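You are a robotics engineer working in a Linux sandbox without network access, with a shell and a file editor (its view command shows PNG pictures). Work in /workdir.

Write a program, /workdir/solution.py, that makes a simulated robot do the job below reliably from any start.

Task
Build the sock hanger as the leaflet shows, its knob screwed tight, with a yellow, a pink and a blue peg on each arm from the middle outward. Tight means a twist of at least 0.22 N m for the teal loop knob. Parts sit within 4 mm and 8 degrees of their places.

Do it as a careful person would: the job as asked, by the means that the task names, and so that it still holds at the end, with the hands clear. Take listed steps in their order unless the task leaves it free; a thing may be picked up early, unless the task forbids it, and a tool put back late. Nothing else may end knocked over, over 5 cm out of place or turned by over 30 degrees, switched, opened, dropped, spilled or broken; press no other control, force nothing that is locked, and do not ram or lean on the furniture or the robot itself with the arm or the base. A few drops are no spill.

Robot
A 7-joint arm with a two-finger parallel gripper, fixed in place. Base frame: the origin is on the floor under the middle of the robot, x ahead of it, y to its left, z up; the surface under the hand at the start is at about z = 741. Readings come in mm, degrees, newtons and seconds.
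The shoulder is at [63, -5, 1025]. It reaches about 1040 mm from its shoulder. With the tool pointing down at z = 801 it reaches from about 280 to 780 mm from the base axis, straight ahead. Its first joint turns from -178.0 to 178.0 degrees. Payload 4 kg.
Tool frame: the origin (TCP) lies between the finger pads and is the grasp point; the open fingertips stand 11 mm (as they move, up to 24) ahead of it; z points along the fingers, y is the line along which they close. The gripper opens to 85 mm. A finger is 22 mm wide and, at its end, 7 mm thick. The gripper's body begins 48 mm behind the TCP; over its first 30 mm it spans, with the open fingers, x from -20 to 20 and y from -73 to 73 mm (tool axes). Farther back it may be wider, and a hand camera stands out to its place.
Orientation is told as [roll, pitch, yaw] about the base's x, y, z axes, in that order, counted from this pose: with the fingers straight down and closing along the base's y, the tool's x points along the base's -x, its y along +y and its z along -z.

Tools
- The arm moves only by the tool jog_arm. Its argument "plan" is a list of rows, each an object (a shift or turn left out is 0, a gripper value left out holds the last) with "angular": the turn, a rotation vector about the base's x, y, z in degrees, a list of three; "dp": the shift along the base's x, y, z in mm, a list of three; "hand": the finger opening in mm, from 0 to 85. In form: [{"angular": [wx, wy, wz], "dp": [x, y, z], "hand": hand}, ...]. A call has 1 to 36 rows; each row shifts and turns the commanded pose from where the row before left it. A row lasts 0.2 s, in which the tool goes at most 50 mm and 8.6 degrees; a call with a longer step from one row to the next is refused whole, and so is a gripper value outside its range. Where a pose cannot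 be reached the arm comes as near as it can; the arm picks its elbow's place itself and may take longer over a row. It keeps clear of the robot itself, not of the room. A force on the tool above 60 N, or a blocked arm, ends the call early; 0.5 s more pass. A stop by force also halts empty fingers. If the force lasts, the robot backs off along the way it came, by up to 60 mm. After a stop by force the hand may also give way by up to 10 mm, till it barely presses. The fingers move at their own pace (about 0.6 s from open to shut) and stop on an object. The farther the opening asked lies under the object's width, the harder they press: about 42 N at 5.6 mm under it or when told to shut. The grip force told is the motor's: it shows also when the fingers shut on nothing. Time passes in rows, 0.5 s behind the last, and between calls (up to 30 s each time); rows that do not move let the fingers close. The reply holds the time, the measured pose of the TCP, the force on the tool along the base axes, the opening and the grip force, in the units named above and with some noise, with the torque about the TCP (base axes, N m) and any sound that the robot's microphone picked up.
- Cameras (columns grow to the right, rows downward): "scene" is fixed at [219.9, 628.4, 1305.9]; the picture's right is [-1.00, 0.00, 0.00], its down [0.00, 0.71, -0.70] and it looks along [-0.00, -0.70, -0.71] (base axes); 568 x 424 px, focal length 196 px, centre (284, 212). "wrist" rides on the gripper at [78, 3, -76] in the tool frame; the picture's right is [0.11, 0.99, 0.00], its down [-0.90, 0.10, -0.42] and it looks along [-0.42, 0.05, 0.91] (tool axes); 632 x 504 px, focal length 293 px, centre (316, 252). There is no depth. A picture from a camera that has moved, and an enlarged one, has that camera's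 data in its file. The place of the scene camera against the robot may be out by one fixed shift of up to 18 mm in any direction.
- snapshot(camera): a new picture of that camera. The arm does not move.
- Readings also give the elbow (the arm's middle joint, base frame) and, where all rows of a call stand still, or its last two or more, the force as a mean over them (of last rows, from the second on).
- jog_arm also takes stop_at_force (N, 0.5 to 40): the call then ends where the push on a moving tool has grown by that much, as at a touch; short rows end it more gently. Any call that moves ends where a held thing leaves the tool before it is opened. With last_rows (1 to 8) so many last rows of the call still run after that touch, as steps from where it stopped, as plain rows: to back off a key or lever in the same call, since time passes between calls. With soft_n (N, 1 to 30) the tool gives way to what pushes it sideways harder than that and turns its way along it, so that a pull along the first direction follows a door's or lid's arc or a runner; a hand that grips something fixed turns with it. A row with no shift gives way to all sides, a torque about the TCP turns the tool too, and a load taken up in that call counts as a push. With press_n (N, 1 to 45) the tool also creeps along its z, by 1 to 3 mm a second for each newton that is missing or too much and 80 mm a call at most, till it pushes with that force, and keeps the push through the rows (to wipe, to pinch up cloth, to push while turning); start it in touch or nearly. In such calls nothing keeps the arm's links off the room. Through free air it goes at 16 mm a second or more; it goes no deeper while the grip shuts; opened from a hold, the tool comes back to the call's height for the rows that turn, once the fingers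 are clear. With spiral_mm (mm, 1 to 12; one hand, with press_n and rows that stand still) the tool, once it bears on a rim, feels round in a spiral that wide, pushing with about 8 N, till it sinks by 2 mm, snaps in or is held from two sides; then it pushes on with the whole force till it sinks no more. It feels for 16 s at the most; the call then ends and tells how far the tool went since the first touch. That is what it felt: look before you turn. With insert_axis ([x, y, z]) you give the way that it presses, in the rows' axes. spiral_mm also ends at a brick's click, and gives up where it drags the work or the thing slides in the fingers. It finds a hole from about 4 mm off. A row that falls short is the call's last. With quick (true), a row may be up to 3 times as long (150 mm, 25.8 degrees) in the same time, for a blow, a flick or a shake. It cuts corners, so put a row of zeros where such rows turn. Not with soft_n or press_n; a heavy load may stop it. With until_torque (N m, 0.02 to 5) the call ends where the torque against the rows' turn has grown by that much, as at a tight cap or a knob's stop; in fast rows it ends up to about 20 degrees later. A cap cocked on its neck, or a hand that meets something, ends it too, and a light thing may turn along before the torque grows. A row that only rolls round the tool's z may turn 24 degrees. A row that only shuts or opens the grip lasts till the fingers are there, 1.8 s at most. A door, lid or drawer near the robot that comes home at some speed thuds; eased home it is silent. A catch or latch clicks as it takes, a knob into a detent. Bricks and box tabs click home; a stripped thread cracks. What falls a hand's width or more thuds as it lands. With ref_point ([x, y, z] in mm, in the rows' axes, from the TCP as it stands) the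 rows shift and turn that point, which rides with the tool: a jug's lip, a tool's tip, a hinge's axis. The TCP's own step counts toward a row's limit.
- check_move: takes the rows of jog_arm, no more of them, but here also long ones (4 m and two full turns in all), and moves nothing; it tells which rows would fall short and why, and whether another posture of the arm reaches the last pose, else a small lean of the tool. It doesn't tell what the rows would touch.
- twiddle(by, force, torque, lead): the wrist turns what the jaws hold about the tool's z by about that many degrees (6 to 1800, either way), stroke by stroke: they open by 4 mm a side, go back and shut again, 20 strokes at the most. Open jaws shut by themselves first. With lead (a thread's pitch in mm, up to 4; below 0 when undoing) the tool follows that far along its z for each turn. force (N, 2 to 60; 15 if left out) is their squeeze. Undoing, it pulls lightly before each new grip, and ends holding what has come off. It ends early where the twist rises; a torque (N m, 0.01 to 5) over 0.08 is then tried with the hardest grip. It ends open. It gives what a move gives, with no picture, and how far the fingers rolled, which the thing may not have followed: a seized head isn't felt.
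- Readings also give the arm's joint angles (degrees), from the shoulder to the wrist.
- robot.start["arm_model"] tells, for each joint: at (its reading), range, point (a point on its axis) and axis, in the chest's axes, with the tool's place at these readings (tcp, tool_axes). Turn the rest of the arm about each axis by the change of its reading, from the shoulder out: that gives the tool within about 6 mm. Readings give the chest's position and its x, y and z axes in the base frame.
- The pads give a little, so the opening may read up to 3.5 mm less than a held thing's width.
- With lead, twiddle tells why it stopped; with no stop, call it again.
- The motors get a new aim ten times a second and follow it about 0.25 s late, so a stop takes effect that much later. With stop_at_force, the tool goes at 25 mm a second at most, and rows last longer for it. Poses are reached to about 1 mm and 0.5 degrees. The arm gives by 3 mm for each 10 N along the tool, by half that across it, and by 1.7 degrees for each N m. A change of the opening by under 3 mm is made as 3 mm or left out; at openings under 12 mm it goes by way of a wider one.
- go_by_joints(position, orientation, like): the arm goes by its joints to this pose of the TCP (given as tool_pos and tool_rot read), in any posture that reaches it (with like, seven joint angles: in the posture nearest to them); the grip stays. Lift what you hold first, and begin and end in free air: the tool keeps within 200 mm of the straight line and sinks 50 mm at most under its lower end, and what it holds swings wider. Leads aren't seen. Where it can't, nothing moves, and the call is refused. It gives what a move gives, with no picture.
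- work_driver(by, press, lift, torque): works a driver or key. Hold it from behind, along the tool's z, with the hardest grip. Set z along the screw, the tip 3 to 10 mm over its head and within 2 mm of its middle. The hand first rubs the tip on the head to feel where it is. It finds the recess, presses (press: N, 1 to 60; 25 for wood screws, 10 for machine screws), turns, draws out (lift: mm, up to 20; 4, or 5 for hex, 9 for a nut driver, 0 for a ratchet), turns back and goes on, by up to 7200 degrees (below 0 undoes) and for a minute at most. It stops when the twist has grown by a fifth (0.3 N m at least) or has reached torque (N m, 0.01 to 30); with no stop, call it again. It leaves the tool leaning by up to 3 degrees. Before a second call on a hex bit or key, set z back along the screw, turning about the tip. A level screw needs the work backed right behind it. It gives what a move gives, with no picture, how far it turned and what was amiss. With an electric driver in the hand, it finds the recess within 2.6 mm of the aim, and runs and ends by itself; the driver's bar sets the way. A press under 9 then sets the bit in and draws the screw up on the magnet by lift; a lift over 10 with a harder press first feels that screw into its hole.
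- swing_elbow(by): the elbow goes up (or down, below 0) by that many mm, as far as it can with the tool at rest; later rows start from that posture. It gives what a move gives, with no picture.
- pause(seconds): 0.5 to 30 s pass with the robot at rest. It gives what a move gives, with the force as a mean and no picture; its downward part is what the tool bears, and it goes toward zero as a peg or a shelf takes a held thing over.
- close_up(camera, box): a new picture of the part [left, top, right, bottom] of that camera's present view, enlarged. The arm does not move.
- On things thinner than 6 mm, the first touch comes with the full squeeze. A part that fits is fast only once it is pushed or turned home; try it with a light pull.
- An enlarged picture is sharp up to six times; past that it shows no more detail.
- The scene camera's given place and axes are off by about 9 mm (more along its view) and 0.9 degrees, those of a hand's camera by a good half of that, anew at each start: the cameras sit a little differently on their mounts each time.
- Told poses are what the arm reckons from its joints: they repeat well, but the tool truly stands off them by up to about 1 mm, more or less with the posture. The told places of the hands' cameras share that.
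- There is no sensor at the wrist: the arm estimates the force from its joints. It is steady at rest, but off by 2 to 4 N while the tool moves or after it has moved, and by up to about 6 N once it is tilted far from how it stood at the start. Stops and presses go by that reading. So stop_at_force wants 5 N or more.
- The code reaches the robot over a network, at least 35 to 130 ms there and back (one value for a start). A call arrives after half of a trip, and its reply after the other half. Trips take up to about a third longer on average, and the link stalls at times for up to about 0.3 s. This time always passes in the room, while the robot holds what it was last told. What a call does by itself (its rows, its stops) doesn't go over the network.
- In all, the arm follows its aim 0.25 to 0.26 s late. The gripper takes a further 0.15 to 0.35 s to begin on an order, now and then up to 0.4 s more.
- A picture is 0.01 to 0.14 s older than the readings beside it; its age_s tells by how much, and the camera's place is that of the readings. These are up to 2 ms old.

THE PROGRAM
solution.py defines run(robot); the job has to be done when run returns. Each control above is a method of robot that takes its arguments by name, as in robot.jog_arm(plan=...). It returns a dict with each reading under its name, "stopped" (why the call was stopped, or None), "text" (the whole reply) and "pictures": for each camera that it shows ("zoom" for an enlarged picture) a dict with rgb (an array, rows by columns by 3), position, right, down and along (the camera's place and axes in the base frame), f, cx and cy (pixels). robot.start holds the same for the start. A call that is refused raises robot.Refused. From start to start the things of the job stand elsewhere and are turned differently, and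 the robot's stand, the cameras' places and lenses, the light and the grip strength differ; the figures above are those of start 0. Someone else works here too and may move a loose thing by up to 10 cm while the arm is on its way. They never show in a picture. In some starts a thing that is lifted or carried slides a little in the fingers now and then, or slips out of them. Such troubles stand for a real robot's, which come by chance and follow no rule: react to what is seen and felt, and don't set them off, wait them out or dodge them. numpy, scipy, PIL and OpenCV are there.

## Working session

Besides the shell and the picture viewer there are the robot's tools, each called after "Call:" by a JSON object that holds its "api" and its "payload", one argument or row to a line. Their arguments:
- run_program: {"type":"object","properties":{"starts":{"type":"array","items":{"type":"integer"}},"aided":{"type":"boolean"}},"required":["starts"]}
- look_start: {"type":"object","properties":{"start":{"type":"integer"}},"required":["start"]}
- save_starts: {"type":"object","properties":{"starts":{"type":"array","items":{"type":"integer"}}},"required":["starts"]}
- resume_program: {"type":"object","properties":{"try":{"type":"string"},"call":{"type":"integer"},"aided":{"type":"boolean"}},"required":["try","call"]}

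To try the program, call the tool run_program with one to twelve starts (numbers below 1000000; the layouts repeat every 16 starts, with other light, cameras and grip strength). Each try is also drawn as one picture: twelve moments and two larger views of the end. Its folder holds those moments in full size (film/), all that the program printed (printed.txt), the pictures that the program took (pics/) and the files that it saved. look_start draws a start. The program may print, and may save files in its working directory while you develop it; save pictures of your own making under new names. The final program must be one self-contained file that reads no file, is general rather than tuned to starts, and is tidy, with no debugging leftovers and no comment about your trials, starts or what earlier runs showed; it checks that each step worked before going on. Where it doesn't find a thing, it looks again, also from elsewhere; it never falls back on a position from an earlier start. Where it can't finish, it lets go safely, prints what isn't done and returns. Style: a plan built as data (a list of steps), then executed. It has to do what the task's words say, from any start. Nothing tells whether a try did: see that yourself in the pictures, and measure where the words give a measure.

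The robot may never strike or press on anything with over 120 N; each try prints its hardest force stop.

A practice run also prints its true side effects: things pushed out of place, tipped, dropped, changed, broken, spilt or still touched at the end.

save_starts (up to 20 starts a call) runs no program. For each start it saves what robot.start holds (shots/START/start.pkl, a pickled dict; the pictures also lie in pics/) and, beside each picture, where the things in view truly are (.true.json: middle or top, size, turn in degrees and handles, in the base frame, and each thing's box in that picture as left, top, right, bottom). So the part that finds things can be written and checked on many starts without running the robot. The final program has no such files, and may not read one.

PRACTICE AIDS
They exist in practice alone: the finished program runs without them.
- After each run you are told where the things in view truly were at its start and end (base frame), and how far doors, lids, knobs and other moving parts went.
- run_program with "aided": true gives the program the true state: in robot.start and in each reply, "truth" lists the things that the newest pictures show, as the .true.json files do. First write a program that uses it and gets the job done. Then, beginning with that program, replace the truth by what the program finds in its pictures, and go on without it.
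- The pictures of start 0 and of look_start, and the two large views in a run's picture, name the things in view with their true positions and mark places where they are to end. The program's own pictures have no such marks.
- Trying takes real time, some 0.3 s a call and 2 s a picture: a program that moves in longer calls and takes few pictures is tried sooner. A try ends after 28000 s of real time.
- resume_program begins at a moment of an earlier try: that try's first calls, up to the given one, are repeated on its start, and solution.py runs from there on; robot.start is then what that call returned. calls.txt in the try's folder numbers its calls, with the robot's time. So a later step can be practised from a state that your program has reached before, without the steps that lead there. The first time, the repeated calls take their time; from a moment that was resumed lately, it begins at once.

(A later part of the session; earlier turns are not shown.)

```bash
cd /workdir && cat src/30_scene* src/60_scout*
```

```text
# ---------------------------------------------------------------- what is where

# How far, along and about the base axes, a thing may lie off its expected pose.
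ANYHOW = (6, 6, 10, 8, 8, 8)
ON_TABLE = (8, 8, 1, 0.2, 0.2, 4)
RESTING = (5, 5, 0.7, 2.5, 2.5, 5)
HANGING = (4, 4, 0.02, 0.02, 0.02, 10)
STANDING = (5, 5, 0.02, 0.01, 0.01, 3)
MOUNTED = (3, 3, 0.4, 0.2, 0.2, 2)

ON_HEAD = np.vstack([rectangle(5, 14, z) for z in (4, HEAD_HEIGHT - 2)])


class Scene:
    """The table's height, the fixtures, the loose parts and the hanger as far as it is built."""

    def __init__(self):
        self.table = ROUGH_TABLE
        self.scale = 1.0
        self.kinds = {}
        self.fixtures = {}
        self.loose = []
        self.hanger = {}

    @property
    def stand(self):
        return self.hanger["stand"]

    def things(self, *but):
        return [thing for thing in (*self.fixtures.values(), *self.loose, *self.hanger.values()) if thing not in but]

    def hangs(self, part):
        """Whether the part is a peg in the rack."""
        above = part.frame[2, 3] - self.table - self.scale * (MAT_HEIGHT + RAIL_HEIGHT)
        return part.kind in PEGS and part.frame[2, 2] > 0.9 and above > -4

    def shown(self, part, views):
        """Whether each of the views shows enough of the part to tell its distance."""
        return all(view.shows(carry(part.frame, part.shape.core), self.things(part)).mean() > 0.5 for view in views)

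    def clearance(self, moving, *but):
        return min([moving.bottom - self.table, ROOMY] + [thing.clearance(moving) for thing in self.things(*but)])

    def refit(self, thing, views, slack, reach=4.0, offset=(0, 0, 0)):
        """The thing as the views show it, with a quality that also counts its colour."""
        others = self.things(thing)
        seen = fit(thing.at(shift(*offset) @ thing.frame), views, slack, reach, others)
        return seen.at(seen.frame, seen.quality * min(1, 1.15 * fill(seen, views, others)))

    def locate(self, thing, views, slack, offsets):
        """Refits the thing, and if that leaves doubt, also from the offsets."""
        seen = self.refit(thing, views, slack)
        if seen.quality < 0.8 and len(offsets):
            other = best(self.refit(thing, views, slack, offset=offset) for offset in offsets)
            return other if other.quality > seen.quality + 0.08 else seen
        return seen

    def righted(self, part, views, *but):
        """The part; an arm is turned end for end, or rolled over, if the views show it that way."""
        def evidence(arm):
            bar, tenon = arm.shape.solids
            tenon = Thing("tenon", Shape("any", [tenon], extras=[bar]), arm.frame)
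            return sum(np.sum(find_edges(tenon, view, 0.8, self.things(*but)).weights - 0.65) for view in views)

        if part.kind != "arm":
            return part
        rolled, *reversals = self.kinds["arm"].twins[:3]
        turned = best(self.settled(part.at(part.frame @ reversal), views, *but) for reversal in reversals)
        note("  righted", turned.quality - part.quality, evidence(part) - evidence(part.at(part.frame @ rolled)))  #D
        part = turned if turned.quality > part.quality + 0.05 else part
        return max(part, part.at(part.frame @ rolled, part.quality), key=evidence)

    def rested(self, part):
        """The part's frame, raised by the little that would leave it sunk into the table or the tray."""
        supports = [self.fixtures["tray"].clearance(part)] if "tray" in self.fixtures else []
        sunk = -min(0, part.bottom - self.table, *supports)
        return shift(z=sunk if sunk < 4 else 0) @ part.frame

    def inland(self, points):
        """How far the points lie within the part of the table that the fixtures and the stand span."""
        feet = np.vstack([carry(thing.frame, thing.shape.wire)
                          for thing in (*self.fixtures.values(), self.hanger["foot"])])
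        edges = ConvexHull(feet[feet[:, 2] < self.table + 15, :2]).equations
        return -(points[..., :2] @ edges[:, :2].T + edges[:, 2]).max(-1)

    def on_foot(self):
        return [part for part in self.loose
                if np.linalg.norm((part.middle - self.stand.middle)[:2]) < self.scale * FOOT_RADIUS]

    def hanger_at(self, frame):
        return [thing.at(frame @ inverse(self.stand.frame) @ thing.frame) for thing in self.hanger.values()]

    def fit_hanger(self, frame, views):
        stand, *riders = self.hanger_at(frame)
        return fit(stand, views, STANDING, 5, self.things(*self.hanger.values()), riders=riders)

    def move_hanger(self, frame):
        for thing, moved in zip(self.hanger.values(), self.hanger_at(frame)):
            thing.frame = moved.frame

    def find_hanger(self, views):
        """The stand, wherever near its last place the views show it with what it carries."""
        stand, frames = self.stand, []
        bars = Shape("teal", [Solid(carry(inverse(stand.frame) @ thing.frame, thing.shape.solids[0].points))
                              for thing in self.hanger.values() if thing.kind == "arm"])
        rests = [stand.frame @ turn(z=yaw) for yaw in range(0, 360, 4)]
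        for view in views:
            chart = Chart(view, stand.frame[:3, 3], 320, 2.5)
            frames += spot_hub(chart, stand.shape, stand.frame[2, 3], 2)
            if bars.solids:
                frames += [frame for _, frame in chart.spot(bars, rests, likeness(chart.rgb, bars), 3)]
        found = best(self.fit_hanger(frame, views) for frame in frames + [stand.frame])
        twins = [self.fit_hanger(found.frame @ turn(z=yaw), views) for yaw in (0, 90, 180, 270)]
        return max(twins, key=lambda twin: twin.quality - gap(twin.frame, stand.frame)[1] / 1500)

    def spots(self, name, views, middle, half):
        """Guesses at things of a kind on the table, the rack or the hanger near a point, the likeliest first."""
        kind, spots = self.kinds[name], []
        floors = self.table + self.scale * np.array([0, RAIL_HEIGHT + MAT_HEIGHT, HUB_HEIGHT + BAR_HEIGHT])
        floor = floors[np.argmin(np.abs(floors + 20 - middle[2]))]
        for view in views:
            chart = Chart(view, (*middle[:2], floor + 20), half, half / 120, self.things())
            like = likeness(chart.rgb, kind.shape, rare=True)
            for (lie, height), first in itertools.product(kind.rests, (0, 180)):
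                rests = [shift(z=floor + height) @ turn(z=yaw) @ lie @ shift(*-kind.shape.middle)
                         for yaw in range(first, first + 180, kind.yaw_step)]
                spots += chart.spot(kind.shape, rests, like, 5)
        return [Thing(name, kind.shape, frame, score) for score, frame in sorted(spots, key=lambda spot: -spot[0])]

    def settled(self, guess, views, *but):
        """The guess at a loose part, refitted; it loses in quality as far as it sinks into its surroundings."""
        others = self.things(*but)
        thing = fit(fit(guess, views, ANYHOW, 5, others), views, ANYHOW, 3, others)
        core = carry(thing.frame, thing.shape.core)
        sunk = np.any([core[:, 2] < self.table - 2] + [other.contains(core + 2 * UP) for other in others], 0).mean()
        return thing.at(thing.frame, thing.quality * min(1, 1.15 * fill(thing, views, others)) * max(0, 1 - 1.5 * sunk))

    def polished(self, thing, views, *but):
        """Fits a doubtful part anew from poses round about, for as long as that helps."""
        while 0.3 < thing.quality < 0.85:
            other = best(self.settled(thing.at(thing.frame @ jolt), views, *but) for jolt in thing.shape.jolts)
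            if other.quality < thing.quality + 0.04:
                break
            thing = other
        return thing

    def find(self, name, views, middle, half):
        """The things of a kind, not known so far, that the views show near a point; the surest first."""
        def covers(front, thing):
            core = carry(thing.frame, thing.shape.core)
            return np.mean([front.hides(view.eye, core, 2, beyond=9) for view in views]) > 0.45

        tried, found = [], []
        for guess in self.spots(name, views, middle, half):
            if sum(covers(thing, guess) * (1 + 4 * (thing.quality > 0.75)) for thing in tried) < 8:
                tried.append(self.settled(guess, views))
        for thing in sorted(tried, key=lambda thing: -thing.quality):
            if thing.quality > 0.3 and not any(covers(better, thing) for better in found):
                twins = [self.settled(thing.at(thing.frame @ twin), views) for twin in self.kinds[name].twins]
                found.append(self.righted(self.polished(best([thing] + twins), views), views))
        return sorted(found, key=lambda thing: -thing.quality)

    def track(self, mat, riders, views):
        """Follows the tray or the rack, and what rides on it, if the views show that it has been nudged."""
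        if np.mean([view.shows(mat.points) for view in views]) > 0.5:
            others = self.things(mat, *riders)
            seen = fit(mat, views, ON_TABLE, 8, others)
            if seen.quality < 0.35:
                seen = best(fit(mat.at(mat.frame @ shift(*offset) @ turn(z=yaw)), views, ON_TABLE, 8, others)
                            for offset in circle(14, 0, 6) for yaw in (-7, 0, 7))
            note("  track", mat.kind, inverse(mat.frame) @ seen.frame, seen.quality)  #D
            if seen.quality > 0.35 and np.abs(seen.points - mat.points).max() > 4:
                for thing in (*riders, mat):
                    thing.frame = seen.frame @ inverse(mat.frame) @ thing.frame

    def hooks(self, rack):
        """The frames in which pegs hang in the rack."""
        return [rack.frame @ shift(*self.scale * np.array([rail * RAIL_PITCH, place * PEG_PITCH, RAIL_HEIGHT]))
                @ turn(z=90) for rail in (-1, 0, 1) for place in (-1.5, -0.5, 0.5, 1.5)]

    def racks(self, view):
        """Guesses at the rack, wherever the view shows rows of coloured heads."""
        rack = Thing("rack", self.kinds["rack"].shape, np.eye(4))
        head = self.kinds[PEGS[0]].shape.solids[0]
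        heads = Shape("any", [Solid(carry(hook, head.points)) for hook in self.hooks(rack)])
        level = self.table + self.scale * MAT_HEIGHT
        chart = Chart(view, (*view.eye[:2], level + heads.middle[2]), 480, 3, self.things())
        like = np.max([likeness(chart.rgb, self.kinds[name].shape, rare=True) for name in PEGS], axis=0)
        rests = [shift(z=level) @ turn(z=yaw) for yaw in range(0, 180, 3)]
        return [rack.at(frame, score) for score, frame in chart.spot(heads, rests, like, 3)]

    def pegs_on(self, rack, views):
        """The pegs that the views show hanging in the rack."""
        pegs, others = [], self.things(*self.loose) + [rack]
        for frame in self.hooks(rack):
            colours = colours_at(carry(frame, ON_HEAD), views, others)
            for name in PEGS:
                shape = self.kinds[name].shape
                if len(colours) and likeness(colours[None], shape).mean() > 0.3:
                    pegs.append(Thing(name, shape, frame))
        return pegs
# ---------------------------------------------------------------- finding things

KIT = {"arm": 4, "cover": 1, "knob": 1, **dict.fromkeys(PEGS, 4)}
SWEEPS = [(520, (70, 47, 24, 1)), (440, (-50, -25, 0, 25, 50, 75))]
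ROUND_THE_HUB = [(270, 210), (270, 270), (200, 210), (90, 210), (90, 270), (150, 240)]


class Scout:
    """Looks about and keeps the scene up to date."""

    def __init__(self, pilot):
        self.pilot, self.arm, self.scene = pilot, pilot.arm, pilot.scene
        self.overviews = []

    def survey(self):
        """Finds the stand, the leaflet, the rack and the tray, with the parts on them."""
        self.arm.grip(85)
        self.overviews = []
        wanted = {"leaflet": self.find_leaflet, "rack": self.find_rack, "tray": self.find_tray}
        for radius, bearings in SWEEPS:
            for heading in bearings:
                self.pilot.travel(shift(*self.arm.reach.shoulder[:2], self.scene.table + 390) @ turn(z=heading)
                                  @ shift(radius) @ turn(y=-10) @ turn(z=-90) @ DOWN)
                self.overviews.append(self.arm.look())
            try:
                if not self.scene.hanger:
                    self.find_stand()
                for name, finder in wanted.items():
                    if name not in self.scene.fixtures:
                        self.scene.fixtures[name] = finder()
                return
            except Trouble as trouble:
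                print(f"Looking again, as {trouble}.")
        raise Trouble("the kit was not found")

    def find_stand(self):
        """Finds the stand and, on it, the camera's seat and colour cast and the kit's size."""
        arm, scene = self.arm, self.scene
        sightings = [(view, find_hub(view, (*view.eye[:2], ROUGH_TABLE + HUB_HEIGHT), 330)) for view in self.overviews]
        if not any(hub for _, hub in sightings):
            raise Trouble("the stand is not in sight")
        top, close = best(hub for _, hub in sightings if hub).frame[:3, 3], []
        for spin, distance in 3 * ROUND_THE_HUB:
            close.append(self.pilot.look_at(top + circle(55, 0), distance, close[-4:], [spin]))
            hub = find_hub(close[-1], top, 70)
            sightings += [(close[-1], hub)] if hub else []
            hub = hub or find_hub(arm.look(), top, 180)
            top = hub.frame[:3, 3] if hub else top
            sightings = [(view, hub) for view, hub in sightings
                         if hub and np.linalg.norm((hub.frame[:3, 3] - top)[:2]) < 35]
            if sum(view in close for view, _ in sightings) >= 5:
                fix, hub, scale, sway = calibrate(sightings)
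                note("calibrate", len(sightings), fix, hub, scale * 100, sway)  #D
                if sway < 1.5 and abs(scale - 1) < 0.1:
                    break
                sightings = sightings[-4:]
        else:
            raise Trouble("the views of the stand do not agree")
        scene.hanger = {"stand": Thing("stand", stand_shape(scale), hub),
                        "foot": Thing("foot", foot_shape(scale), hub @ shift(z=-scale * HUB_HEIGHT))}
        scene.table, scene.scale, scene.kinds = hub[2, 3] - scale * HUB_HEIGHT, scale, kinds_of(scale)
        close = [view for view, _ in sightings[-5:]]
        for view in close:
            view.correct(fix, 1)
        white = np.median(colours_at(carry(hub, scale * circle(HUB_RADIUS - 3, 0)), close), axis=0)
        arm.fix, arm.balance = fix, white.mean() / white
        for view in self.overviews:
            view.correct(fix, arm.balance)

    def find_leaflet(self):
        leaflet = find_leaflet(self.overviews, np.r_[self.scene.stand.middle[:2], self.scene.table])
        if leaflet.quality < 0.5:
            raise Trouble("the leaflet is not in sight")
        return leaflet

    def find_rack(self):
        scene = self.scene
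        racks = [rack for view in self.overviews for rack in scene.racks(view)]
        if not racks:
            raise Trouble("the rack is not in sight")
        rack = best(racks)
        for enough in (12, 9):
            views = self.two_views(rack.middle + 35 * UP, 160)
            guesses = [rack, *itertools.chain(*map(scene.racks, views))]
            rack = max((fit(guess, views, ON_TABLE, 8) for guess in guesses),
                       key=lambda rack: 8 * rack.quality + len(scene.pegs_on(rack, views)))
            heads = colours_at(np.vstack([carry(hook, ON_HEAD) for hook in scene.hooks(rack)]), views)
            for name in PEGS:
                learn_tint(scene.kinds[name].shape, heads)
                note("tint", name, scene.kinds[name].shape.tint)  #D
            pegs = scene.pegs_on(rack, views)
            note("rack", rack.frame, rack.quality, len(pegs))  #D
            if len(pegs) >= enough:
                scene.loose += pegs
                return rack
        raise Trouble("the pegs are not in sight")

    def find_tray(self):
        scene = self.scene
        scene.loose = list(filter(scene.hangs, scene.loose))
        arms = [fit(guess, [view]) for view in self.overviews
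                for guess in scene.spots("arm", [view], (*view.eye[:2], scene.table), 380)[:12]]
        if not arms or best(arms).quality < 0.4:
            raise Trouble("the arms are not in sight")
        middle = np.median([arm.middle for arm in arms if arm.quality > 0.75 * best(arms).quality], axis=0)
        middle += 35 * self.arm.reach.outward(middle)
        views = self.two_views(middle, 220)
        for name in ("arm", "cover", "knob"):
            self.take_stock(name, views, middle, 260)
        trays = [fit(guess, views, ON_TABLE, 8, scene.things()) for guess in scene.spots("tray", views, middle, 260)]
        if not trays or best(trays).quality < 0.5:
            raise Trouble("the tray is not in sight")
        scene.fixtures["post"] = Thing("post", post_shape(scene.scale), best(trays).frame)
        return best(trays)

    def two_views(self, middle, radius):
        views = []
        for _ in range(2):
            views.append(self.pilot.look_at(middle + circle(radius, 0, 16), 170 + 0.85 * radius, views,
                                            but=self.scene.loose))
        return views

    def missing(self, name):
        return KIT[name] - sum(thing.kind == name for thing in self.scene.things() + self.arm.load(self.arm.frame))

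    def take_stock(self, name, views, middle, half):
        """Notes the parts of a kind that the views show, with a closer look at doubtful ones."""
        scene = self.scene
        for part in scene.find(name, views, middle, half):
            if not self.missing(name):
                break
            if part.quality < 0.8 or not scene.shown(part, views):
                closer = self.two_views(part.middle, part.radius + 25)
                part = best([scene.settled(part, closer)] + scene.find(name, closer, part.middle, part.radius + 40))
            note("stock", name, part.frame, part.quality)  #D
            if part.quality > 0.55:
                scene.loose.append(part.at(scene.rested(part)))

    def restock(self, near):
        """Looks round a point, then elsewhere, till every part of the kit is accounted for."""
        scene = self.scene
        tray, rack = (scene.fixtures[name].middle for name in ("tray", "rack"))
        low = [np.r_[place[:2], scene.table + 20]
               for place in (near, scene.stand.middle, tray, rack, *near + circle(210, 0, 6))]
        middles = np.array(low[:4] + [scene.stand.middle + 45 * UP, rack + 77 * UP] + low[4:])
        for middle in middles[scene.inland(middles) > -220]:
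            try:
                views = self.two_views(middle, 170)
            except Trouble:
                continue
            scene.track(scene.fixtures["tray"], [scene.fixtures["post"]], views)
            scene.track(scene.fixtures["rack"], list(filter(scene.hangs, scene.loose)), views)
            for part in list(scene.loose):
                if not scene.hangs(part) and scene.shown(part, views):
                    seen = scene.polished(scene.settled(part, views, part), views, part)
                    part.frame = scene.rested(seen)
                    if seen.quality < 0.55:
                        scene.loose.remove(part)
            for peg in scene.pegs_on(scene.fixtures["rack"], views):
                known = any(np.linalg.norm(peg.middle - part.middle) < 15 for part in scene.loose)
                if self.missing(peg.kind) and not known and scene.refit(peg, views, HANGING).quality > 0.55:
                    scene.loose.append(peg)
            for name in filter(self.missing, KIT):
                self.take_stock(name, views, middle, 200)
            if not any(map(self.missing, KIT)):
                return

    def check_hanger(self, glance=False):
        """Makes sure of where the hanger stands; tells whether it has been moved.

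        A glance is skipped where the camera has no good view of it.
        """
        scene, before = self.scene, self.scene.stand.frame
        points = np.vstack([carry(thing.frame, thing.shape.case.points) for thing in scene.hanger.values()])
        if glance and self.arm.vantage(self.arm.frame).shows(scene.hanger["foot"].points).mean() < 0.6:
            return False
        seen = scene.fit_hanger(before, [self.arm.look(points)])
        note("  hanger", inverse(before) @ seen.frame, seen.quality)  #D
        if seen.quality > 0.6 and glance:
            return False
        for _ in range(2):
            if seen.quality < 0.6:
                seen = scene.find_hanger(self.two_views(before[:3, 3], 260))
                note("  hanger sought", inverse(before) @ seen.frame, seen.quality)  #D
        if seen.quality < 0.5:
            raise Trouble("the stand is not in sight")
        scene.move_hanger(seen.frame)
        return max(gap(before, seen.frame)) > 3
```

```bash
cd /workdir && grep -H twists runs/03[0-3]_start*/out.txt | cut -c1-170; grep -n -B3 -A25 "twists" runs/033_start114/out.txt | cut -c1-200 | head -90
```

```text
runs/030_start74/out.txt:[436] twists [0.31 0.3  0.32 0.26 0.3  0.33] 29.90
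runs/030_start75/out.txt:[516] twists [0.16 0.16 0.13 0.06 0.06 0.4  0.44] 43.10
runs/030_start76/out.txt:[328] twists [0.27 0.3  0.57] 23.90
runs/030_start76/out.txt:[370] twists by loop [0.36 0.21 0.3  0.45] 22.60
runs/030_start77/out.txt:[276] twists [0.36 0.49] 43.70
runs/030_start79/out.txt:[406] twists [0.01 0.04 0.22 0.41 0.45] 34.10
runs/030_start80/out.txt:[362] twists [0.18 0.08 0.42 0.45] 25.20
runs/030_start80/out.txt:[387] twists by loop [0.51 0.54] 24.30
runs/030_start81/out.txt:[246] twists [0.22 0.24 0.31 0.42] 28.40
runs/030_start81/out.txt:[267] twists by loop [0.48 0.51] 27.00
runs/030_start83/out.txt:[261] twists [0.3  0.42] 32.10
runs/030_start84/out.txt:[307] twists [0.25 0.35 0.39] 37.40
runs/030_start85/out.txt:[293] twists [0.38 0.41] 37.50
runs/030_start86/out.txt:[328] twists [0.36 0.35] 23.70
runs/030_start86/out.txt:[350] twists by loop [0.41 0.45] 22.30
runs/031_start79/out.txt:[365] twists [0.07 0.03 0.06 0.04 0.05 0.19 0.33 0.45] 34.30
runs/031_start82/out.txt:[308] twists [0.41 0.33] 30.00
runs/031_start87/out.txt:[264] twists [0.3  0.39 0.51] 42.50
runs/031_start88/out.txt:[335] twists [0.31 0.47] 28.50
runs/031_start88/out.txt:[360] twists by loop [0.56 0.46] 27.30
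runs/031_start89/out.txt:[327] twists [0.06 0.31 0.36 0.49] 30.90
runs/031_start90/out.txt:[360] twists [0.3  0.21 0.39 0.28 0.38] 37.70
runs/031_start91/out.txt:[345] twists [0.18 0.21 0.49 0.34] 37.00
runs/031_start92/out.txt:[317] twists [0.2  0.45 0.35] 27.60
runs/031_start92/out.txt:[338] twists by loop [0.49 0.44] 26.80
runs/031_start93/out.txt:[298] twists [0.15 0.17 0.41 0.43] 36.30
runs/031_start94/out.txt:[306] twists [0.38 0.28 0.32 0.22 0.35] 27.70
runs/031_start94/out.txt:[330] twists by loop [0.57 0.45] 26.90
runs/031_start95/out.txt:[598] twists [0.22 0.38 0.39] 37.80
runs/031_start96/out.txt:[328] twists [0.2  0.03 0.34 0.21 0.06 0.47 0.19 0.32 0.32] 22.70
runs/031_start96/out.txt:[348] twists by loop [0.45 0.4 ] 22.90
runs/032_start100/out.txt:[328] twists [0.11 0.61] 39.30
runs/032_start101/out.txt:[292] twists [0.23 0.23 0.46 0.51] 28.80
runs/032_start101/out.txt:[316] twists by loop [0.26 0.33 0.66] 27.50
runs/032_start102/out.txt:[393] twists [0.1  0.32 0.16 0.11 0.33 0.21 0.43 0.44] 19.90
runs/032_start102/out.txt:[421] twists by loop [0.41 0.38] 19.00
runs/032_start103/out.txt:[259] twists [0.46 0.46] 29.30
runs/032_start104/out.txt:[295] twists [0.56 0.53] 24.40
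runs/032_start104/out.txt:[316] twists by loop [0.58 0.47] 23.30
runs/032_start105/out.txt:[320] twists [0.19 0.36 0.44] 37.60
runs/032_start106/out.txt:[394] twists [0.24 0.38 0.35] 39.70
runs/032_start107/out.txt:[300] twists [0.15 0.45 0.46] 32.30
runs/032_start108/out.txt:[370] twists [ 0.38  0.28 -0.15  0.08  0.25  0.42  0.24  0.3   0.3 ] 25.50
runs/032_start108/out.txt:[392] twists by loop [0.44 0.47] 24.00
runs/032_start98/out.txt:[303] twists [0.31 0.34 0.34] 36.70
runs/032_start99/out.txt:[355] twists [0.16 0.16 0.43 0.39] 28.20
runs/032_start99/out.txt:[377] twists by loop [0.51 0.6 ] 27.60
runs/033_start109/out.txt:[295] twists [0.15 0.53 0.44] 26.20
runs/033_start109/out.txt:[317] twists by loop [0.6  0.45] 24.70
runs/033_start110/out.txt:[276] twists [0.39 0.51] 23.90
runs/033_start110/out.txt:[310] twists by loop [0.28 0.39 0.54] 22.80
runs/033_start111/out.txt:[281] twists [0.27 0.46] 35.70
runs/033_start112/out.txt:[244] twists [0.31 0.42] 38.20
runs/033_start113/out.txt:[560] twists [ 0.14  0.01 -0.08  0.02  0.16 -0.01  0.02  0.17  0.2   0.4   0.31] 24.20
runs/033_start113/out.txt:[585] twists by loop [0.62 0.47] 22.20
runs/033_start114/out.txt:[329] twists [0.18 0.3  0.22 0.38 0.39] 28.50
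runs/033_start114/out.txt:[369] twists by loop [-0.11  0.36  0.42] 27.20
runs/033_start115/out.txt:[280] twists [0.28 0.48] 37.70
runs/033_start116/out.txt:[414] twists [0.3  0.19 0.19 0.17 0.42 0.3 ] 20.40
runs/033_start116/out.txt:[435] twists by loop [0.48 0.3 ] 19.40
runs/033_start117/out.txt:[307] twists [0.33 0.44] 44.80
runs/033_start118/out.txt:[363] twists [0.19 0.47 0.38] 40.60
runs/033_start119/out.txt:[277] twists [0.19 0.08 0.24 0.35 0.48] 25.00
runs/033_start119/out.txt:[305] twists by loop [-0.1  -0.41 -0.1   0.07 -0.24 -0.16] 25.20
runs/033_start119/out.txt:[350] twists [0.64 0.23] 24.30
runs/033_start119/out.txt:[372] twists by loop [0.41 0.62] 23.80
runs/033_start120/out.txt:[293] twists [0.1  0.41 0.36] 23.00
runs/033_start120/out.txt:[315] twists by loop [0.4  0.37] 21.30
137-[314]   wring 7 0.06 0.24 31.70 29.00
138-[320]   wring 3 -0.14 0.38 31.20 28.90
139-[328]   wring 5 -0.06 0.39 31.70 28.50
140:[329] twists [0.18 0.3  0.22 0.38 0.39] 28.50
141-[333]   hanger [ 0.1 -0.  -0.   0.  -0.  -0.7] 0.92
142-[340]   hanger [ 0.4  0.1 -0.  -0.  -0.  -0.1] 0.91
143-[341]   seen [ 0.6  0.1  0.5  0.  -0.  -2.6] 0.88
144-[354]   wring 7 0.07 -0.16 5.10 27.30
145-[364]   wring 7 -0.05 0.30 5.60 27.20
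146-[368]   wring 2 -0.06 0.46 5.60 27.20
147:[369] twists by loop [-0.11  0.36  0.42] 27.20
148-[372]   hanger [-0.2 -3.2  0.   0.  -0.   0.6] 0.12
149-[376]   hanger sought [ 0.2 -2.8 -0.   0.   0.  48.9] 0.95
150-[380]   sighting arm 1 [ 0.3 -0.1 -0.7 -1.1  0.   0.4] 0.98
151-[380]   sighting arm 2 [-0.5  0.  -0.7  0.8 -0.  -0.1] 0.92
152-[380]   sighting arm 3 [-0.6  0.5 -0.1  1.8  0.4  0.1] 0.96
153-[380]   sighting arm 4 [ 0.2  0.  -0.4  0.   0.1  0.5] 0.94
154-[380]   sighting cover [ 0.5 -0.7  0.8 -2.2  2.  -0.1] 0.83
155-[380]   sighting knob [-0.  -0.   0.3 -0.  -0.  32. ] 1.00
156-[380] carry hanger [  0.    0.    0.   -0.   -0.  -48.2]
157-[383]   hanger [ 0.1 -0.2 -0.  -0.   0.  -0. ] 0.97
158-[385]   seen [ 0.5 -0.   0.   0.   0.  -0.6] 0.92
159-[398]   hanger [-0.5 -0.4 -0.   0.   0.   0.1] 0.96
160-[398] SAVED yellow peg
161-[398] take yellow peg [ 444.7 -123.1  807.     0.1   -0.    92.6] grip [   0.     0.    26.5 -180.     0.   -90. ] 11.20 0.00 10
162-[402]   seen [ 0.3  0.1  0.  -0.  -0.  -0.2] 1.00
163-[407]   shut 11.20 [ 0.6 -0.4 -0.5 -0.3  0.1 -0.3] [ 1.12 -0.01  1.79]
164-[412]   hanger [ 0.1  0.  -0.   0.  -0.   0. ] 0.96
165-[414]   held [ 0.1 -0.8  0.3 -0.1  0.   0. ] 0.82 11.20 
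166-[414]   host [-0.2  0.4 -0.6  0.1 -0.1 -0.1] 1.00
167-[416]   held [-0.1 -0.2  0.2  0.3 -0.1  0. ] 0.82 11.20 
168-[416]   host [ 0.1  0.1 -0.2  0.1 -0.1 -0. ] 1.00
169-[419]   entered 3.50 [ 0.15  0.13 -3.95] [ 1.82 -0.66  1.39]
170-[420]   entered 6 [ 0.15  0.03 -6.55] [ 1.25 -1.03  0.86]
171-[424]   pressed 2 6.15 8.75
172-[425]   down 1 [-0.4 -0.8  1.2 -0.  -0.  -0.2] [-0.39 -0.28  5.36]
```

```bash
cd /workdir && python3 dev/calls.py 033_start114 318 372 | cut -c1-220; cat src/70_handler.py | sed -n 1,250p
```

```text
318 jog_ 3 [0. 0. 0.]  -> [590.1, 280.0, 947.9] [-0.1, -0.1, -96.4] F [1.73, -0.83, 1.39] T [0.06, 0.27, 0.01] o 31.7 j [ 20  46 -19  58  14  78  48]  
319 jog_ 3 [0. 0. 0.]  -> [590.1, 280.3, 947.9] [-0.1, -0.1, -99.1] F [1.01, -1.26, 0.52] T [0.21, 0.14, 0.07] o 31.2 j [ 20  46 -18  58  13  78  45]  
320 jog_ 3 [0. 0. 0.]  -> [590.1, 280.8, 947.9] [0.0, 0.0, -101.8] F [1.71, 0.27, 0.6] T [-0.02, -0.08, 0.38] o 31.2 j [ 20  46 -18  58  13  78  43]  
321 jog_ 3 [0. 0. 0.]  -> [589.8, 280.5, 947.4] [0.0, 0.0, -102.3] F [1.55, -0.07, 0.79] T [0.06, 0.14, 0.0] o 41.3 j [ 20  46 -18  58  13  78  42]  
322 jog_ 4 [0. 0. 0.]  -> [590.0, 280.4, 947.7] [0.0, 0.0, -93.8] F [1.4, -0.26, 1.21] T [0.01, 0.27, -0.06] o 41.3 j [ 19  46 -19  58  14  78  50]  
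323 jog_ 3 [0. 0. 0.]  -> [590.0, 280.4, 947.8] [0.1, -0.1, -93.8] F [1.74, -0.2, 1.24] T [-0.05, 0.21, -0.08] o 31.7 j [ 19  46 -19  58  14  78  50]  
324 jog_ 3 [0. 0. 0.]  -> [590.0, 280.3, 947.8] [0.1, -0.1, -96.6] F [0.98, 0.21, 0.55] T [-0.1, 0.08, 0.1] o 31.7 j [ 20  46 -19  58  14  78  48]  
325 jog_ 3 [0. 0. 0.]  -> [590.0, 280.2, 947.8] [0.1, -0.1, -99.2] F [1.9, -0.08, 0.47] T [-0.01, 0.17, 0.07] o 31.2 j [ 20  46 -18  58  13  78  45]  
326 jog_ 3 [0. 0. 0.]  -> [590.1, 280.7, 947.8] [0.1, -0.1, -101.9] F [3.23, 0.0, 0.62] T [0.09, 0.37, 0.3] o 31.2 j [ 20  46 -17  58  13  78  43]  
327 jog_ 3 [0. 0. 0.]  -> [589.9, 280.0, 947.7] [0.1, -0.1, -104.9] F [0.86, -2.05, 0.41] T [0.03, 0.16, 0.3] o 31.2 j [ 20  45 -17  58  12  78  40]  
328 jog_ 3 [0. 0. 0.]  -> [590.0, 280.2, 947.7] [0.1, -0.1, -108.1] F [2.76, -0.78, 1.21] T [0.07, 0.44, 0.39] o 31.7 j [ 21  45 -16  58  12  78  37]  
329 jog_ 3 [0. 0. 0.]  -> [590.0, 280.2, 947.7] [0.1, -0.1, -108.6] F [2.29, -0.77, 0.82] T [0.06, 0.22, 0.0] o 41.6 j [ 21  45 -16  58  12  78  37]  
330 jog_ 6 [-0.1  0.1 55. ]  -> [590.1, 279.9, 1002.3] [0.1, -0.1, -108.6] F [1.28, -1.47, 1.28] T [0.3, 0.13, -0.03] o 41.6 j [ 21  44 -16  51  11  87  38]  
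331 jog_ 4 [ 0.  -0.  16.4]  -> [589.6, 280.4, 1018.6] [0.1, -0.1, -108.6] F [1.75, -0.57, 0.85] T [0.11, 0.26, -0.05] o 41.6 j [ 22  44 -16  48  11  89  38]  
332 jog_ 3 [0. 0. 0.]  -> [589.6, 280.4, 1018.6] [0.1, -0.1, -108.6] F [1.54, -0.39, 0.42] T [0.12, 0.24, -0.05] o 84.8 j [ 22  44 -16  48  11  89  38]  
333 close_up  []
334 jog_ 10 [ -13.6 -123.4   87.1]  -> [576.0, 157.0, 1105.5] [3.1, 24.8, -91.6] F [1.57, -1.5, 1.32] T [0.18, -0.05, 0.05] o 84.8 j [-14  29 -30  67  -9  79  77]  
335 close_up  []
336 jog_ 17 [-144.2  123.1  -24.3]  -> [431.8, 280.0, 1080.6] [21.6, 29.6, -146.5] F [1.02, -0.95, 0.16] T [0.35, 0.04, 0.05] o 84.8 j [ 54   8  -4 102  39  58 -48]  
337 close_up  []
338 jog_ 3 [0. 0. 0.]  -> [431.8, 280.0, 1080.7] [21.6, 29.6, -146.5] F [1.21, -0.93, 0.1] T [0.35, 0.03, 0.08] o 25.3 j [ 54   8  -4 102  39  58 -48]  
339 jog_ 10 [157.7  -0.3 -62.8]  -> [589.3, 279.9, 1017.5] [0.1, -0.2, -155.9] F [1.82, -0.22, 0.58] T [0.1, 0.19, 0.2] o 25.3 j [26 43 -4 48  3 89 -5]  
340 close_up  []
341 close_up  []
342 jog_ 3 [  0.7   0.2 -22. ]  -> [590.1, 279.8, 995.7] [0.2, -0.1, -159.2] F [1.39, -0.8, -0.16] T [0.2, 0.01, -0.02] o 25.3 j [26 43 -4 52  3 85 -8]  
343 jog_ 5 [ -0.1   0.3 -14.2] {'stop_at_force': 7.0} -> [589.8, 280.2, 981.4] [0.0, 0.4, -158.7] F [1.58, -0.47, 0.47] T [0.23, 0.23, -0.05] o 25.3 j [26 43 -4 55  3 82 -8]  
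344 jog_ 5 [  0.2  -0.1 -13.9] {'stop_at_force': 7.0} -> [590.7, 280.5, 967.9] [-0.2, 0.0, -159.0] F [2.3, 0.1, 0.52] T [-0.08, 0.41, -0.03] o 25.3 j [26 44 -4 56  3 80 -8]  
345 jog_ 3 [-0.7 -0.4 -4.4] {'stop_at_force': 7.0} -> [590.0, 280.1, 963.7] [-0.2, 0.0, -159.0] F [2.59, -0.96, 1.22] T [0.26, 0.16, 0.07] o 25.3 j [26 44 -4 57  3 80 -8]  
346 jog_ 3 [0. 0. 0.]  -> [590.1, 280.4, 962.8] [-0.1, -0.3, -159.1] F [1.26, -0.48, 0.45] T [0.15, 0.08, -0.16] o 5.1 j [26 44 -4 56  3 80 -8]  
347 jog_ 3 [0. 0. 0.]  -> [590.1, 280.4, 962.9] [-0.1, -0.3, -161.4] F [1.46, -0.41, 1.14] T [-0.04, 0.07, 0.39] o 5.6 j [ 26  44  -3  56   2  80 -10]  
348 jog_ 3 [0. 0. 0.]  -> [590.3, 280.3, 962.9] [0.0, -0.4, -164.7] F [1.01, -0.93, 0.74] T [-0.15, 0.25, 0.29] o 5.6 j [ 26  44  -3  56   2  80 -13]  
349 jog_ 3 [0. 0. 0.]  -> [590.0, 280.9, 963.1] [0.0, -0.5, -167.7] F [1.87, -0.03, -1.91] T [0.14, 0.33, 0.11] o 5.1 j [ 27  44  -2  56   1  80 -16]  
350 jog_ 3 [0. 0. 0.]  -> [589.7, 279.7, 962.9] [0.1, -0.6, -170.7] F [2.23, -1.34, -2.62] T [-0.17, 0.29, -0.1] o 5.1 j [ 27  44  -1  56   1  80 -19]  
351 jog_ 3 [0. 0. 0.]  -> [588.8, 282.2, 963.1] [0.1, -0.4, -173.9] F [0.34, 0.64, -0.01] T [0.16, 0.28, -0.12] o 5.1 j [ 28  44  -1  56   0  80 -22]  
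352 jog_ 3 [0. 0. 0.]  -> [590.6, 280.8, 963.5] [-0.1, 0.0, -177.1] F [3.52, 1.85, -0.06] T [0.02, 0.12, -0.02] o 5.1 j [ 28  44   0  56   0  80 -25]  
353 jog_ 3 [0. 0. 0.]  -> [591.0, 279.2, 963.6] [0.2, 0.0, 179.9] F [4.51, -0.98, -0.22] T [0.14, 0.17, -0.22] o 5.1 j [ 28  44   1  56   0  80 -28]  
354 jog_ 3 [0. 0. 0.]  -> [590.0, 278.5, 963.8] [0.5, -0.2, 177.1] F [1.45, -3.03, 0.06] T [0.03, 0.29, -0.16] o 5.1 j [ 28  44   2  56  -1  80 -30]  
355 jog_ 3 [0. 0. 0.]  -> [589.5, 280.6, 963.5] [0.2, -0.5, 177.1] F [1.71, -0.94, -0.53] T [-0.02, 0.18, -0.05] o 14.7 j [ 28  44   1  56  -1  80 -30]  
356 jog_ 3 [0. 0. 0.]  -> [589.4, 276.8, 963.4] [0.3, -0.3, 176.9] F [0.58, -3.61, 1.33] T [-0.05, 0.28, -0.02] o 5.1 j [ 28  44   1  57  -1  80 -30]  
357 jog_ 3 [0. 0. 0.]  -> [587.3, 278.9, 963.5] [0.3, -0.4, 174.2] F [-1.9, -3.65, 2.54] T [0.14, 0.42, -0.03] o 5.1 j [ 29  44   2  57  -1  80 -33]  
358 jog_ 3 [0. 0. 0.]  -> [586.9, 282.0, 963.6] [0.3, -0.5, 171.4] F [-2.42, -0.99, 1.41] T [0.07, 0.39, 0.12] o 5.1 j [ 29  44   3  56  -2  80 -36]  
359 jog_ 3 [0. 0. 0.]  -> [587.5, 282.6, 963.5] [0.3, -0.3, 168.6] F [-0.08, 1.04, 1.46] T [0.27, 0.39, 0.2] o 5.6 j [ 30  44   3  56  -2  80 -38]  
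360 jog_ 3 [0. 0. 0.]  -> [589.2, 282.0, 963.5] [0.0, -0.4, 165.7] F [1.91, 1.78, 1.11] T [0.17, 0.21, 0.25] o 5.6 j [ 29  44   4  56  -3  80 -40]  
361 jog_ 3 [0. 0. 0.]  -> [589.5, 280.8, 963.5] [0.2, -0.2, 162.5] F [2.45, 1.47, 0.79] T [0.26, 0.38, 0.19] o 5.6 j [ 30  44   5  56  -3  80 -44]  
362 jog_ 3 [0. 0. 0.]  -> [589.6, 280.8, 963.5] [0.1, -0.2, 159.6] F [-0.05, 0.9, 1.06] T [0.25, 0.18, 0.27] o 5.6 j [ 30  44   5  56  -4  80 -46]  
363 jog_ 3 [0. 0. 0.]  -> [590.8, 279.8, 963.5] [0.0, -0.2, 156.5] F [4.06, 0.32, 0.74] T [0.28, 0.46, 0.22] o 5.6 j [ 30  44   6  56  -4  80 -49]  
364 jog_ 3 [0. 0. 0.]  -> [590.3, 278.9, 963.6] [0.1, -0.2, 153.6] F [2.63, -1.7, 1.13] T [-0.12, 0.44, 0.3] o 5.6 j [ 30  44   6  57  -5  80 -51]  
365 jog_ 3 [0. 0. 0.]  -> [589.6, 280.2, 963.3] [0.1, -0.2, 153.1] F [2.04, -0.95, 0.84] T [0.11, 0.33, -0.06] o 16.0 j [ 31  44   7  57  -5  80 -52]  
366 jog_ 3 [0. 0. 0.]  -> [589.3, 279.7, 963.3] [0.2, -0.2, 153.4] F [0.79, -1.78, 1.07] T [0.15, 0.55, 0.16] o 5.6 j [ 30  44   7  57  -5  80 -52]  
367 jog_ 3 [0. 0. 0.]  -> [589.5, 281.1, 963.2] [0.2, -0.3, 150.8] F [0.01, -1.03, 0.72] T [0.16, 0.33, 0.29] o 5.6 j [ 31  44   7  56  -5  80 -54]  
368 jog_ 3 [0. 0. 0.]  -> [590.9, 280.4, 963.4] [0.1, -0.3, 147.8] F [2.6, -0.31, 1.7] T [0.24, 0.12, 0.46] o 5.6 j [ 31  44   8  56  -6  80 -57]  
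369 jog_ 3 [0. 0. 0.]  -> [589.4, 280.5, 963.5] [0.1, -0.3, 146.8] F [2.05, -0.6, 1.26] T [0.02, 0.19, 0.04] o 16.0 j [ 31  44   8  57  -6  80 -58]  
370 jog_ 6 [ 0.3 -0.1 55. ]  -> [589.8, 280.0, 1018.2] [0.1, -0.3, 146.7] F [1.05, -0.55, 1.06] T [0.23, 0.1, -0.07] o 16.0 j [ 31  43   8  48  -6  89 -58]  
371 jog_ 3 [0. 0. 0.]  -> [589.8, 280.0, 1018.1] [0.1, -0.3, 146.7] F [0.69, -0.61, 0.7] T [0.25, 0.07, -0.06] o 85.1 j [ 31  43   8  48  -6  89 -58]  
372 close_up  []
# ---------------------------------------------------------------- taking and putting

FIRM = 15.0


class Handler:
    """Picks parts up and puts them down."""

    def __init__(self, scout):
        self.scout, self.pilot, self.arm, self.scene = scout, scout.pilot, scout.arm, scout.scene
        self.planner = Planner(self.arm.reach, self.scene)
        self.move = None

    def reach_for(self, part, grip, slack, play=10):
        """Brings the open fingers round a part, after a last look at it."""
        arm, scene = self.arm, self.scene
        near = arm.reach.drawn_in(part.frame @ grip.frame @ shift(z=-BACK))
        self.pilot.rise()
        arm.grip(grip.width + 2 * play)
        self.pilot.hover(near)
        if self.scout.check_hanger(glance=True):
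            raise Trouble("the stand has been moved")
        self.pilot.travel(near)
        views = [arm.look(part.points, 20)]
        seen = scene.locate(part, views, slack, circle(5, 0, 6))
        note("  seen", inverse(part.frame) @ seen.frame, seen.quality)  #D
        if seen.quality < 0.5 or (part in scene.loose and scene.righted(seen, views, part) is not seen):
            scene.loose = [other for other in scene.loose if other is not part]
            raise Trouble(f"the {part.kind} does not lie as expected")
        part.frame = seen.frame
        tool = part.frame @ grip.frame
        arm.slide(tool @ shift(z=-32))
        if not all(arm.creep(tool @ shift(z=-left)) for left in (18, 4, 0)) and gap(arm.frame, tool)[0] > 3:
            self.back_off()
            raise Trouble(f"the fingers met something on their way to the {part.kind}")

    def take(self, move):
        """Grips the part and lifts it; a peg is first turned square, so that it does not bind in the rack."""
        arm, scene, part, grip = self.arm, self.scene, move.part, move.grip
        note("take", part.kind, part.frame, "grip", grip.frame, grip.width, grip.cost, self.planner.play(part, grip))  #D
        self.reach_for(part, grip, HANGING if scene.hangs(part) else RESTING, self.planner.play(part, grip))
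        arm.grip(0)
        note("  shut", arm.opening, inverse(part.frame @ grip.frame) @ arm.frame, arm.force)  #D
        scene.loose.remove(part)
        if not grip.closed.width - 4 < arm.opening < grip.width + 4:
            grip.cost += 2
            self.let_go(max(arm.opening, grip.width))
            raise Trouble(f"the fingers did not get the {part.kind}")
        self.move = Move(part, grip.closed, move.goal)
        arm.held = part.at(inverse(grip.square.frame) if grip.square else inverse(arm.frame) @ part.frame)
        arm.held.frame[1, 3] = inverse(grip.closed.frame)[1, 3]
        if scene.hangs(part):
            skew = wrap(2 * yaw_between(scene.fixtures["rack"].frame, part.frame) + 180) / 2
            arm.slide(arm.frame @ arm.held.frame @ turn(z=-skew) @ inverse(arm.held.frame))
        arm.slide(shift(z=self.planner.lift_of(part)) @ arm.frame, 10)

    def view_held(self, points=np.zeros((0, 3))):
        """Measures how the part sits in the fingers, in a picture that also shows the points."""
        def slipped(tilt=0, sag=0, roll=turn()):
            guess = held.at(shift(z=-sag) @ pads @ turn(y=tilt) @ inverse(pads) @ held.frame @ roll)
            return fit(guess, [view], (3, 0.7, 0.7, 1.5, 0.1 if blind else 6, 0.5), 3, self.scene.things(), view.tool)

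        arm = self.arm
        view = arm.look(np.vstack([arm.load(arm.frame)[0].points, points]))
        held = view.blockers.pop()
        blind = held.kind in PEGS and end_on(inverse(arm.held.frame))
        pads = view.tool @ shift(z=fingertip(arm.opening) - 7)
        searches = [(0.85, 0.05, [0], [0], self.scene.kinds[held.kind].rolls),
                    (0.85, 0.1, [0], [2, 4, 6, 9]),
                    (0.75, 0.2, [0] if blind else [-7, 7, -15, 15], [0, 3, 7]),
                    (0.45, 0.2, range(-90, 91, 10))]
        seen = slipped()
        for enough, lead, *ways in searches:
            if seen.quality < enough:
                other = best(itertools.starmap(slipped, itertools.product(*ways)))
                seen = other if other.quality > seen.quality + lead else seen
        note("  held", inverse(held.frame) @ seen.frame, seen.quality, arm.opening, "blind" * bool(blind))  #D
        arm.held = held.at(inverse(view.tool) @ (seen if seen.quality > 0.4 else held).frame, seen.quality)
        view.blockers += arm.load(view.tool)
        return view

    def line_up(self, host, seat):
        """Measures the held part and its host in one picture; false if that shows the host to be gone."""
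        scene, view = self.scene, self.view_held(carry(host.frame @ seat, circle(40, 0)))
        if self.arm.held.quality <= 0.4:
            raise Trouble(f"the {self.arm.held.kind} sits askew in the fingers")
        if host.kind == "rack":
            return True
        seen = scene.fit_hanger(host.frame, [view]) if host is scene.stand else scene.refit(host, [view], MOUNTED)
        note("  host", inverse(host.frame) @ seen.frame, seen.quality)  #D
        if seen.quality > 0.6 and host is scene.stand:
            scene.move_hanger(seen.frame)
        elif seen.quality > 0.6:
            host.frame = seen.frame
        return seen.quality > 0.35 or view.shows(carry(host.frame @ seat, circle(20, 0))).mean() < 0.15

    def aim(self, goals, lenient=()):
        """The easiest way on to one of the goals, with the part as it now sits in the fingers.

        Failing that, the grip counts as planned: for the lenient goals, or for all if the part has hardly tilted.
        """
        grip = Grip(inverse(self.arm.held.frame), self.move.grip.width, 0)
        tilted = angle(grip.frame[2, :3], self.move.grip.frame[2, :3]) > 8
        move = (self.planner.redirect(Move(self.move.part, grip), goals)
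                or self.planner.redirect(self.move, lenient if tilted else goals))
        if not move:
            raise Trouble(f"the {self.arm.held.kind} cannot be set down with this grip")
        return move

    def enter(self, rim, radius):
        """Lowers the part by 6 mm from where it meets the rim, feeling round if it is held up."""
        arm = self.arm
        if not arm.creep(shift(z=1) @ rim):
            return False
        for step, sunk in ((4.5, 3.5), (2.5, 6)):
            arm.slide(shift(z=-step) @ arm.frame, 2)
            for share in (0.6, 1):
                if (arm.frame - rim)[2, 3] + sunk > 1.6:
                    note("  stir", sunk, (arm.frame - rim)[:3, 3], arm.force)  #D
                    arm.stir(share * radius)
            note("  entered", sunk, (arm.frame - rim)[:3, 3], arm.force)  #D
            if (arm.frame - rim)[2, 3] + sunk > 2.5:
                return False
        return True

    def insert(self, host, seats, depth):
        """Lowers the held part by depth into the handiest of the host's seats and lets go; gives it as it sits."""
        def seat():
            planned = inverse(host.frame) @ move.goal.frame @ move.grip.frame @ arm.held.frame
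            return min(seats, key=lambda seat: gap(seat, planned)[1])

        def tool(height):
            return shift(z=height) @ host.frame @ seat() @ inverse(arm.held.frame)

        def sunk():
            free = arm.force
            arm.creep(shift(z=(tool(drop) - arm.frame)[2, 3]) @ arm.frame, FIRM if snug else 7)
            if not snug:
                self.view_held()
            elif not arm.press(tool(-5)[2, 3], free):
                return False
            off = inverse(host.frame @ seat()) @ arm.frame @ arm.held.frame
            note("  down", drop, off, arm.force - free)  #D
            return (arm.held.quality > 0.3 and np.hypot(*off[:2, 3]) < 4 and angle(off[:3, 2], UP) < 10
                    and off[2, 3] < max(drop + 3.5, depth - 12))

        arm, snug = self.arm, self.arm.held.kind in PEGS
        for radius, wary in ((2, True), (3, True), (4, False), (4, False)):
            moved = True
            while moved:
                move = self.aim([Goal(host.frame @ seat) for seat in seats])
                drop = self.planner.drop(move)
                self.pilot.hover(tool(depth + 16))
                moved = self.scout.check_hanger(glance=host.kind == "rack")
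            self.pilot.travel(tool(depth + 16))
            unstrained = arm.held
            if (all((self.line_up(host, seat()) or not wary) and arm.creep(tool(depth + height)) for height in (7, 3))
                    and self.enter(tool(depth), radius) and sunk()):
                part = move.part.at(host.frame @ seat())
                self.let_go(move.grip.width)
                return part
            arm.held = unstrained
            arm.slide(shift(z=(tool(depth + 16) - arm.frame)[2, 3]) @ arm.frame, 10)
            self.view_held()
        raise Trouble(f"the {arm.held.kind} does not go in")

    def push_home(self, part, home):
        """Presses a part that stands proud down with the shut fingers."""
        def blocked(push):
            free = all(self.planner.free_way(frame @ push.frame, 0, part) for frame in (part.frame, home))
            return 0 if free else np.inf

        arm = self.arm
        push = cheapest(self.planner.takings(part.at(home), self.scene.kinds[part.kind].pushes), blocked)
        if not push:
            raise Trouble(f"the hand has no room over the {part.kind}")
        proud = (part.frame - home)[2, 3]
        tool = shift(z=proud) @ home @ push.frame
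        note("push home", part.kind, proud)  #D
        self.pilot.rise()
        arm.grip(0)
        self.pilot.hover(shift(z=20) @ tool)
        if not self.scout.check_hanger():
            self.pilot.travel(shift(z=20) @ tool)
            free = arm.force
            arm.creep(shift(z=min(3 - proud, 0)) @ tool, FIRM)
            arm.press(tool[2, 3] - proud - 2.5, free)
            arm.slide(shift(z=20) @ tool, 15)
            part.frame = home

    def swivel(self, part, degrees):
        """Turns an arm within the play of its socket, by closing the fingers where its outer end should be."""
        def blocked(grip):
            return 0 if self.planner.free_way(part.frame @ grip.frame, grip.width + 30, part) else np.inf

        scale = self.scene.scale
        between_pegs = grips(shift(scale * (SLOT_FIRST + 1.5 * SLOT_PITCH)), scale * BAR_WIDTH, BOTH_WAYS)
        grip = cheapest(self.planner.takings(part, between_pegs), blocked)
        note("swivel", degrees, grip and grip.frame)  #D
        if grip:
            self.reach_for(part, grip, MOUNTED)
            self.arm.slide(part.frame @ turn(z=degrees) @ grip.frame, 3)
            self.arm.grip(grip.width - 1)
            note("  swivelled", self.arm.opening - grip.width, self.arm.force)  #D
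            self.let_go(grip.width + 10)

    def set_down(self, goals):
        """Leaves the held part at the handiest of the resting places."""
        arm, scene = self.arm, self.scene
        move = self.aim(goals, [goal for goal in goals if not scene.hangs(self.move.part.at(goal.settled))])
        part, rack = move.part.at(move.goal.settled), scene.fixtures["rack"]
        note("set down", move.goal.frame)  #D
        if scene.hangs(part):
            self.insert(rack, [inverse(rack.frame) @ move.goal.frame], scene.scale * SHANK_LENGTH)
        else:
            self.pilot.travel(shift(z=25) @ move.goal.frame @ move.grip.frame)
            self.view_held()
            height = arm.load(arm.frame)[0].bottom - part.at(move.goal.frame).bottom
            arm.creep(shift(z=self.planner.drop(move) - height) @ arm.frame)
            self.let_go(move.grip.width)
        scene.loose.append(part)

    def unload(self):
        """Lays down what the fingers still hold."""
        if self.arm.held:
            self.set_down(self.planner.stops(self.move.part))

    def carry_hanger(self, handle, site):
        """Lifts the hanger a little by one of its parts and sets it down at the site."""
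        arm, scene, grip = self.arm, self.scene, self.planner.carrying(handle, site)
        if not grip:
            raise Trouble("the hanger cannot be carried")
        note("carry hanger", inverse(scene.stand.frame) @ site)  #D
        self.reach_for(handle, grip, STANDING)
        arm.grip(0)
        start = arm.frame
        if abs(arm.opening - grip.width) < 4:
            lifted = shift(z=15) @ start
            if not arm.slide(lifted, 3) and not arm.slide(site @ inverse(scene.stand.frame) @ lifted, 8):
                scene.move_hanger(site)
            arm.creep(shift(z=(start - arm.frame)[2, 3] - 2) @ arm.frame)
        self.let_go(grip.width)

    def back_off(self):
        self.arm.slide(self.arm.reach.drawn_in(self.arm.frame @ shift(z=-BACK)), 15)

    def let_go(self, width):
        self.arm.held = None
        self.arm.grip(width + 10)
        self.back_off()
```

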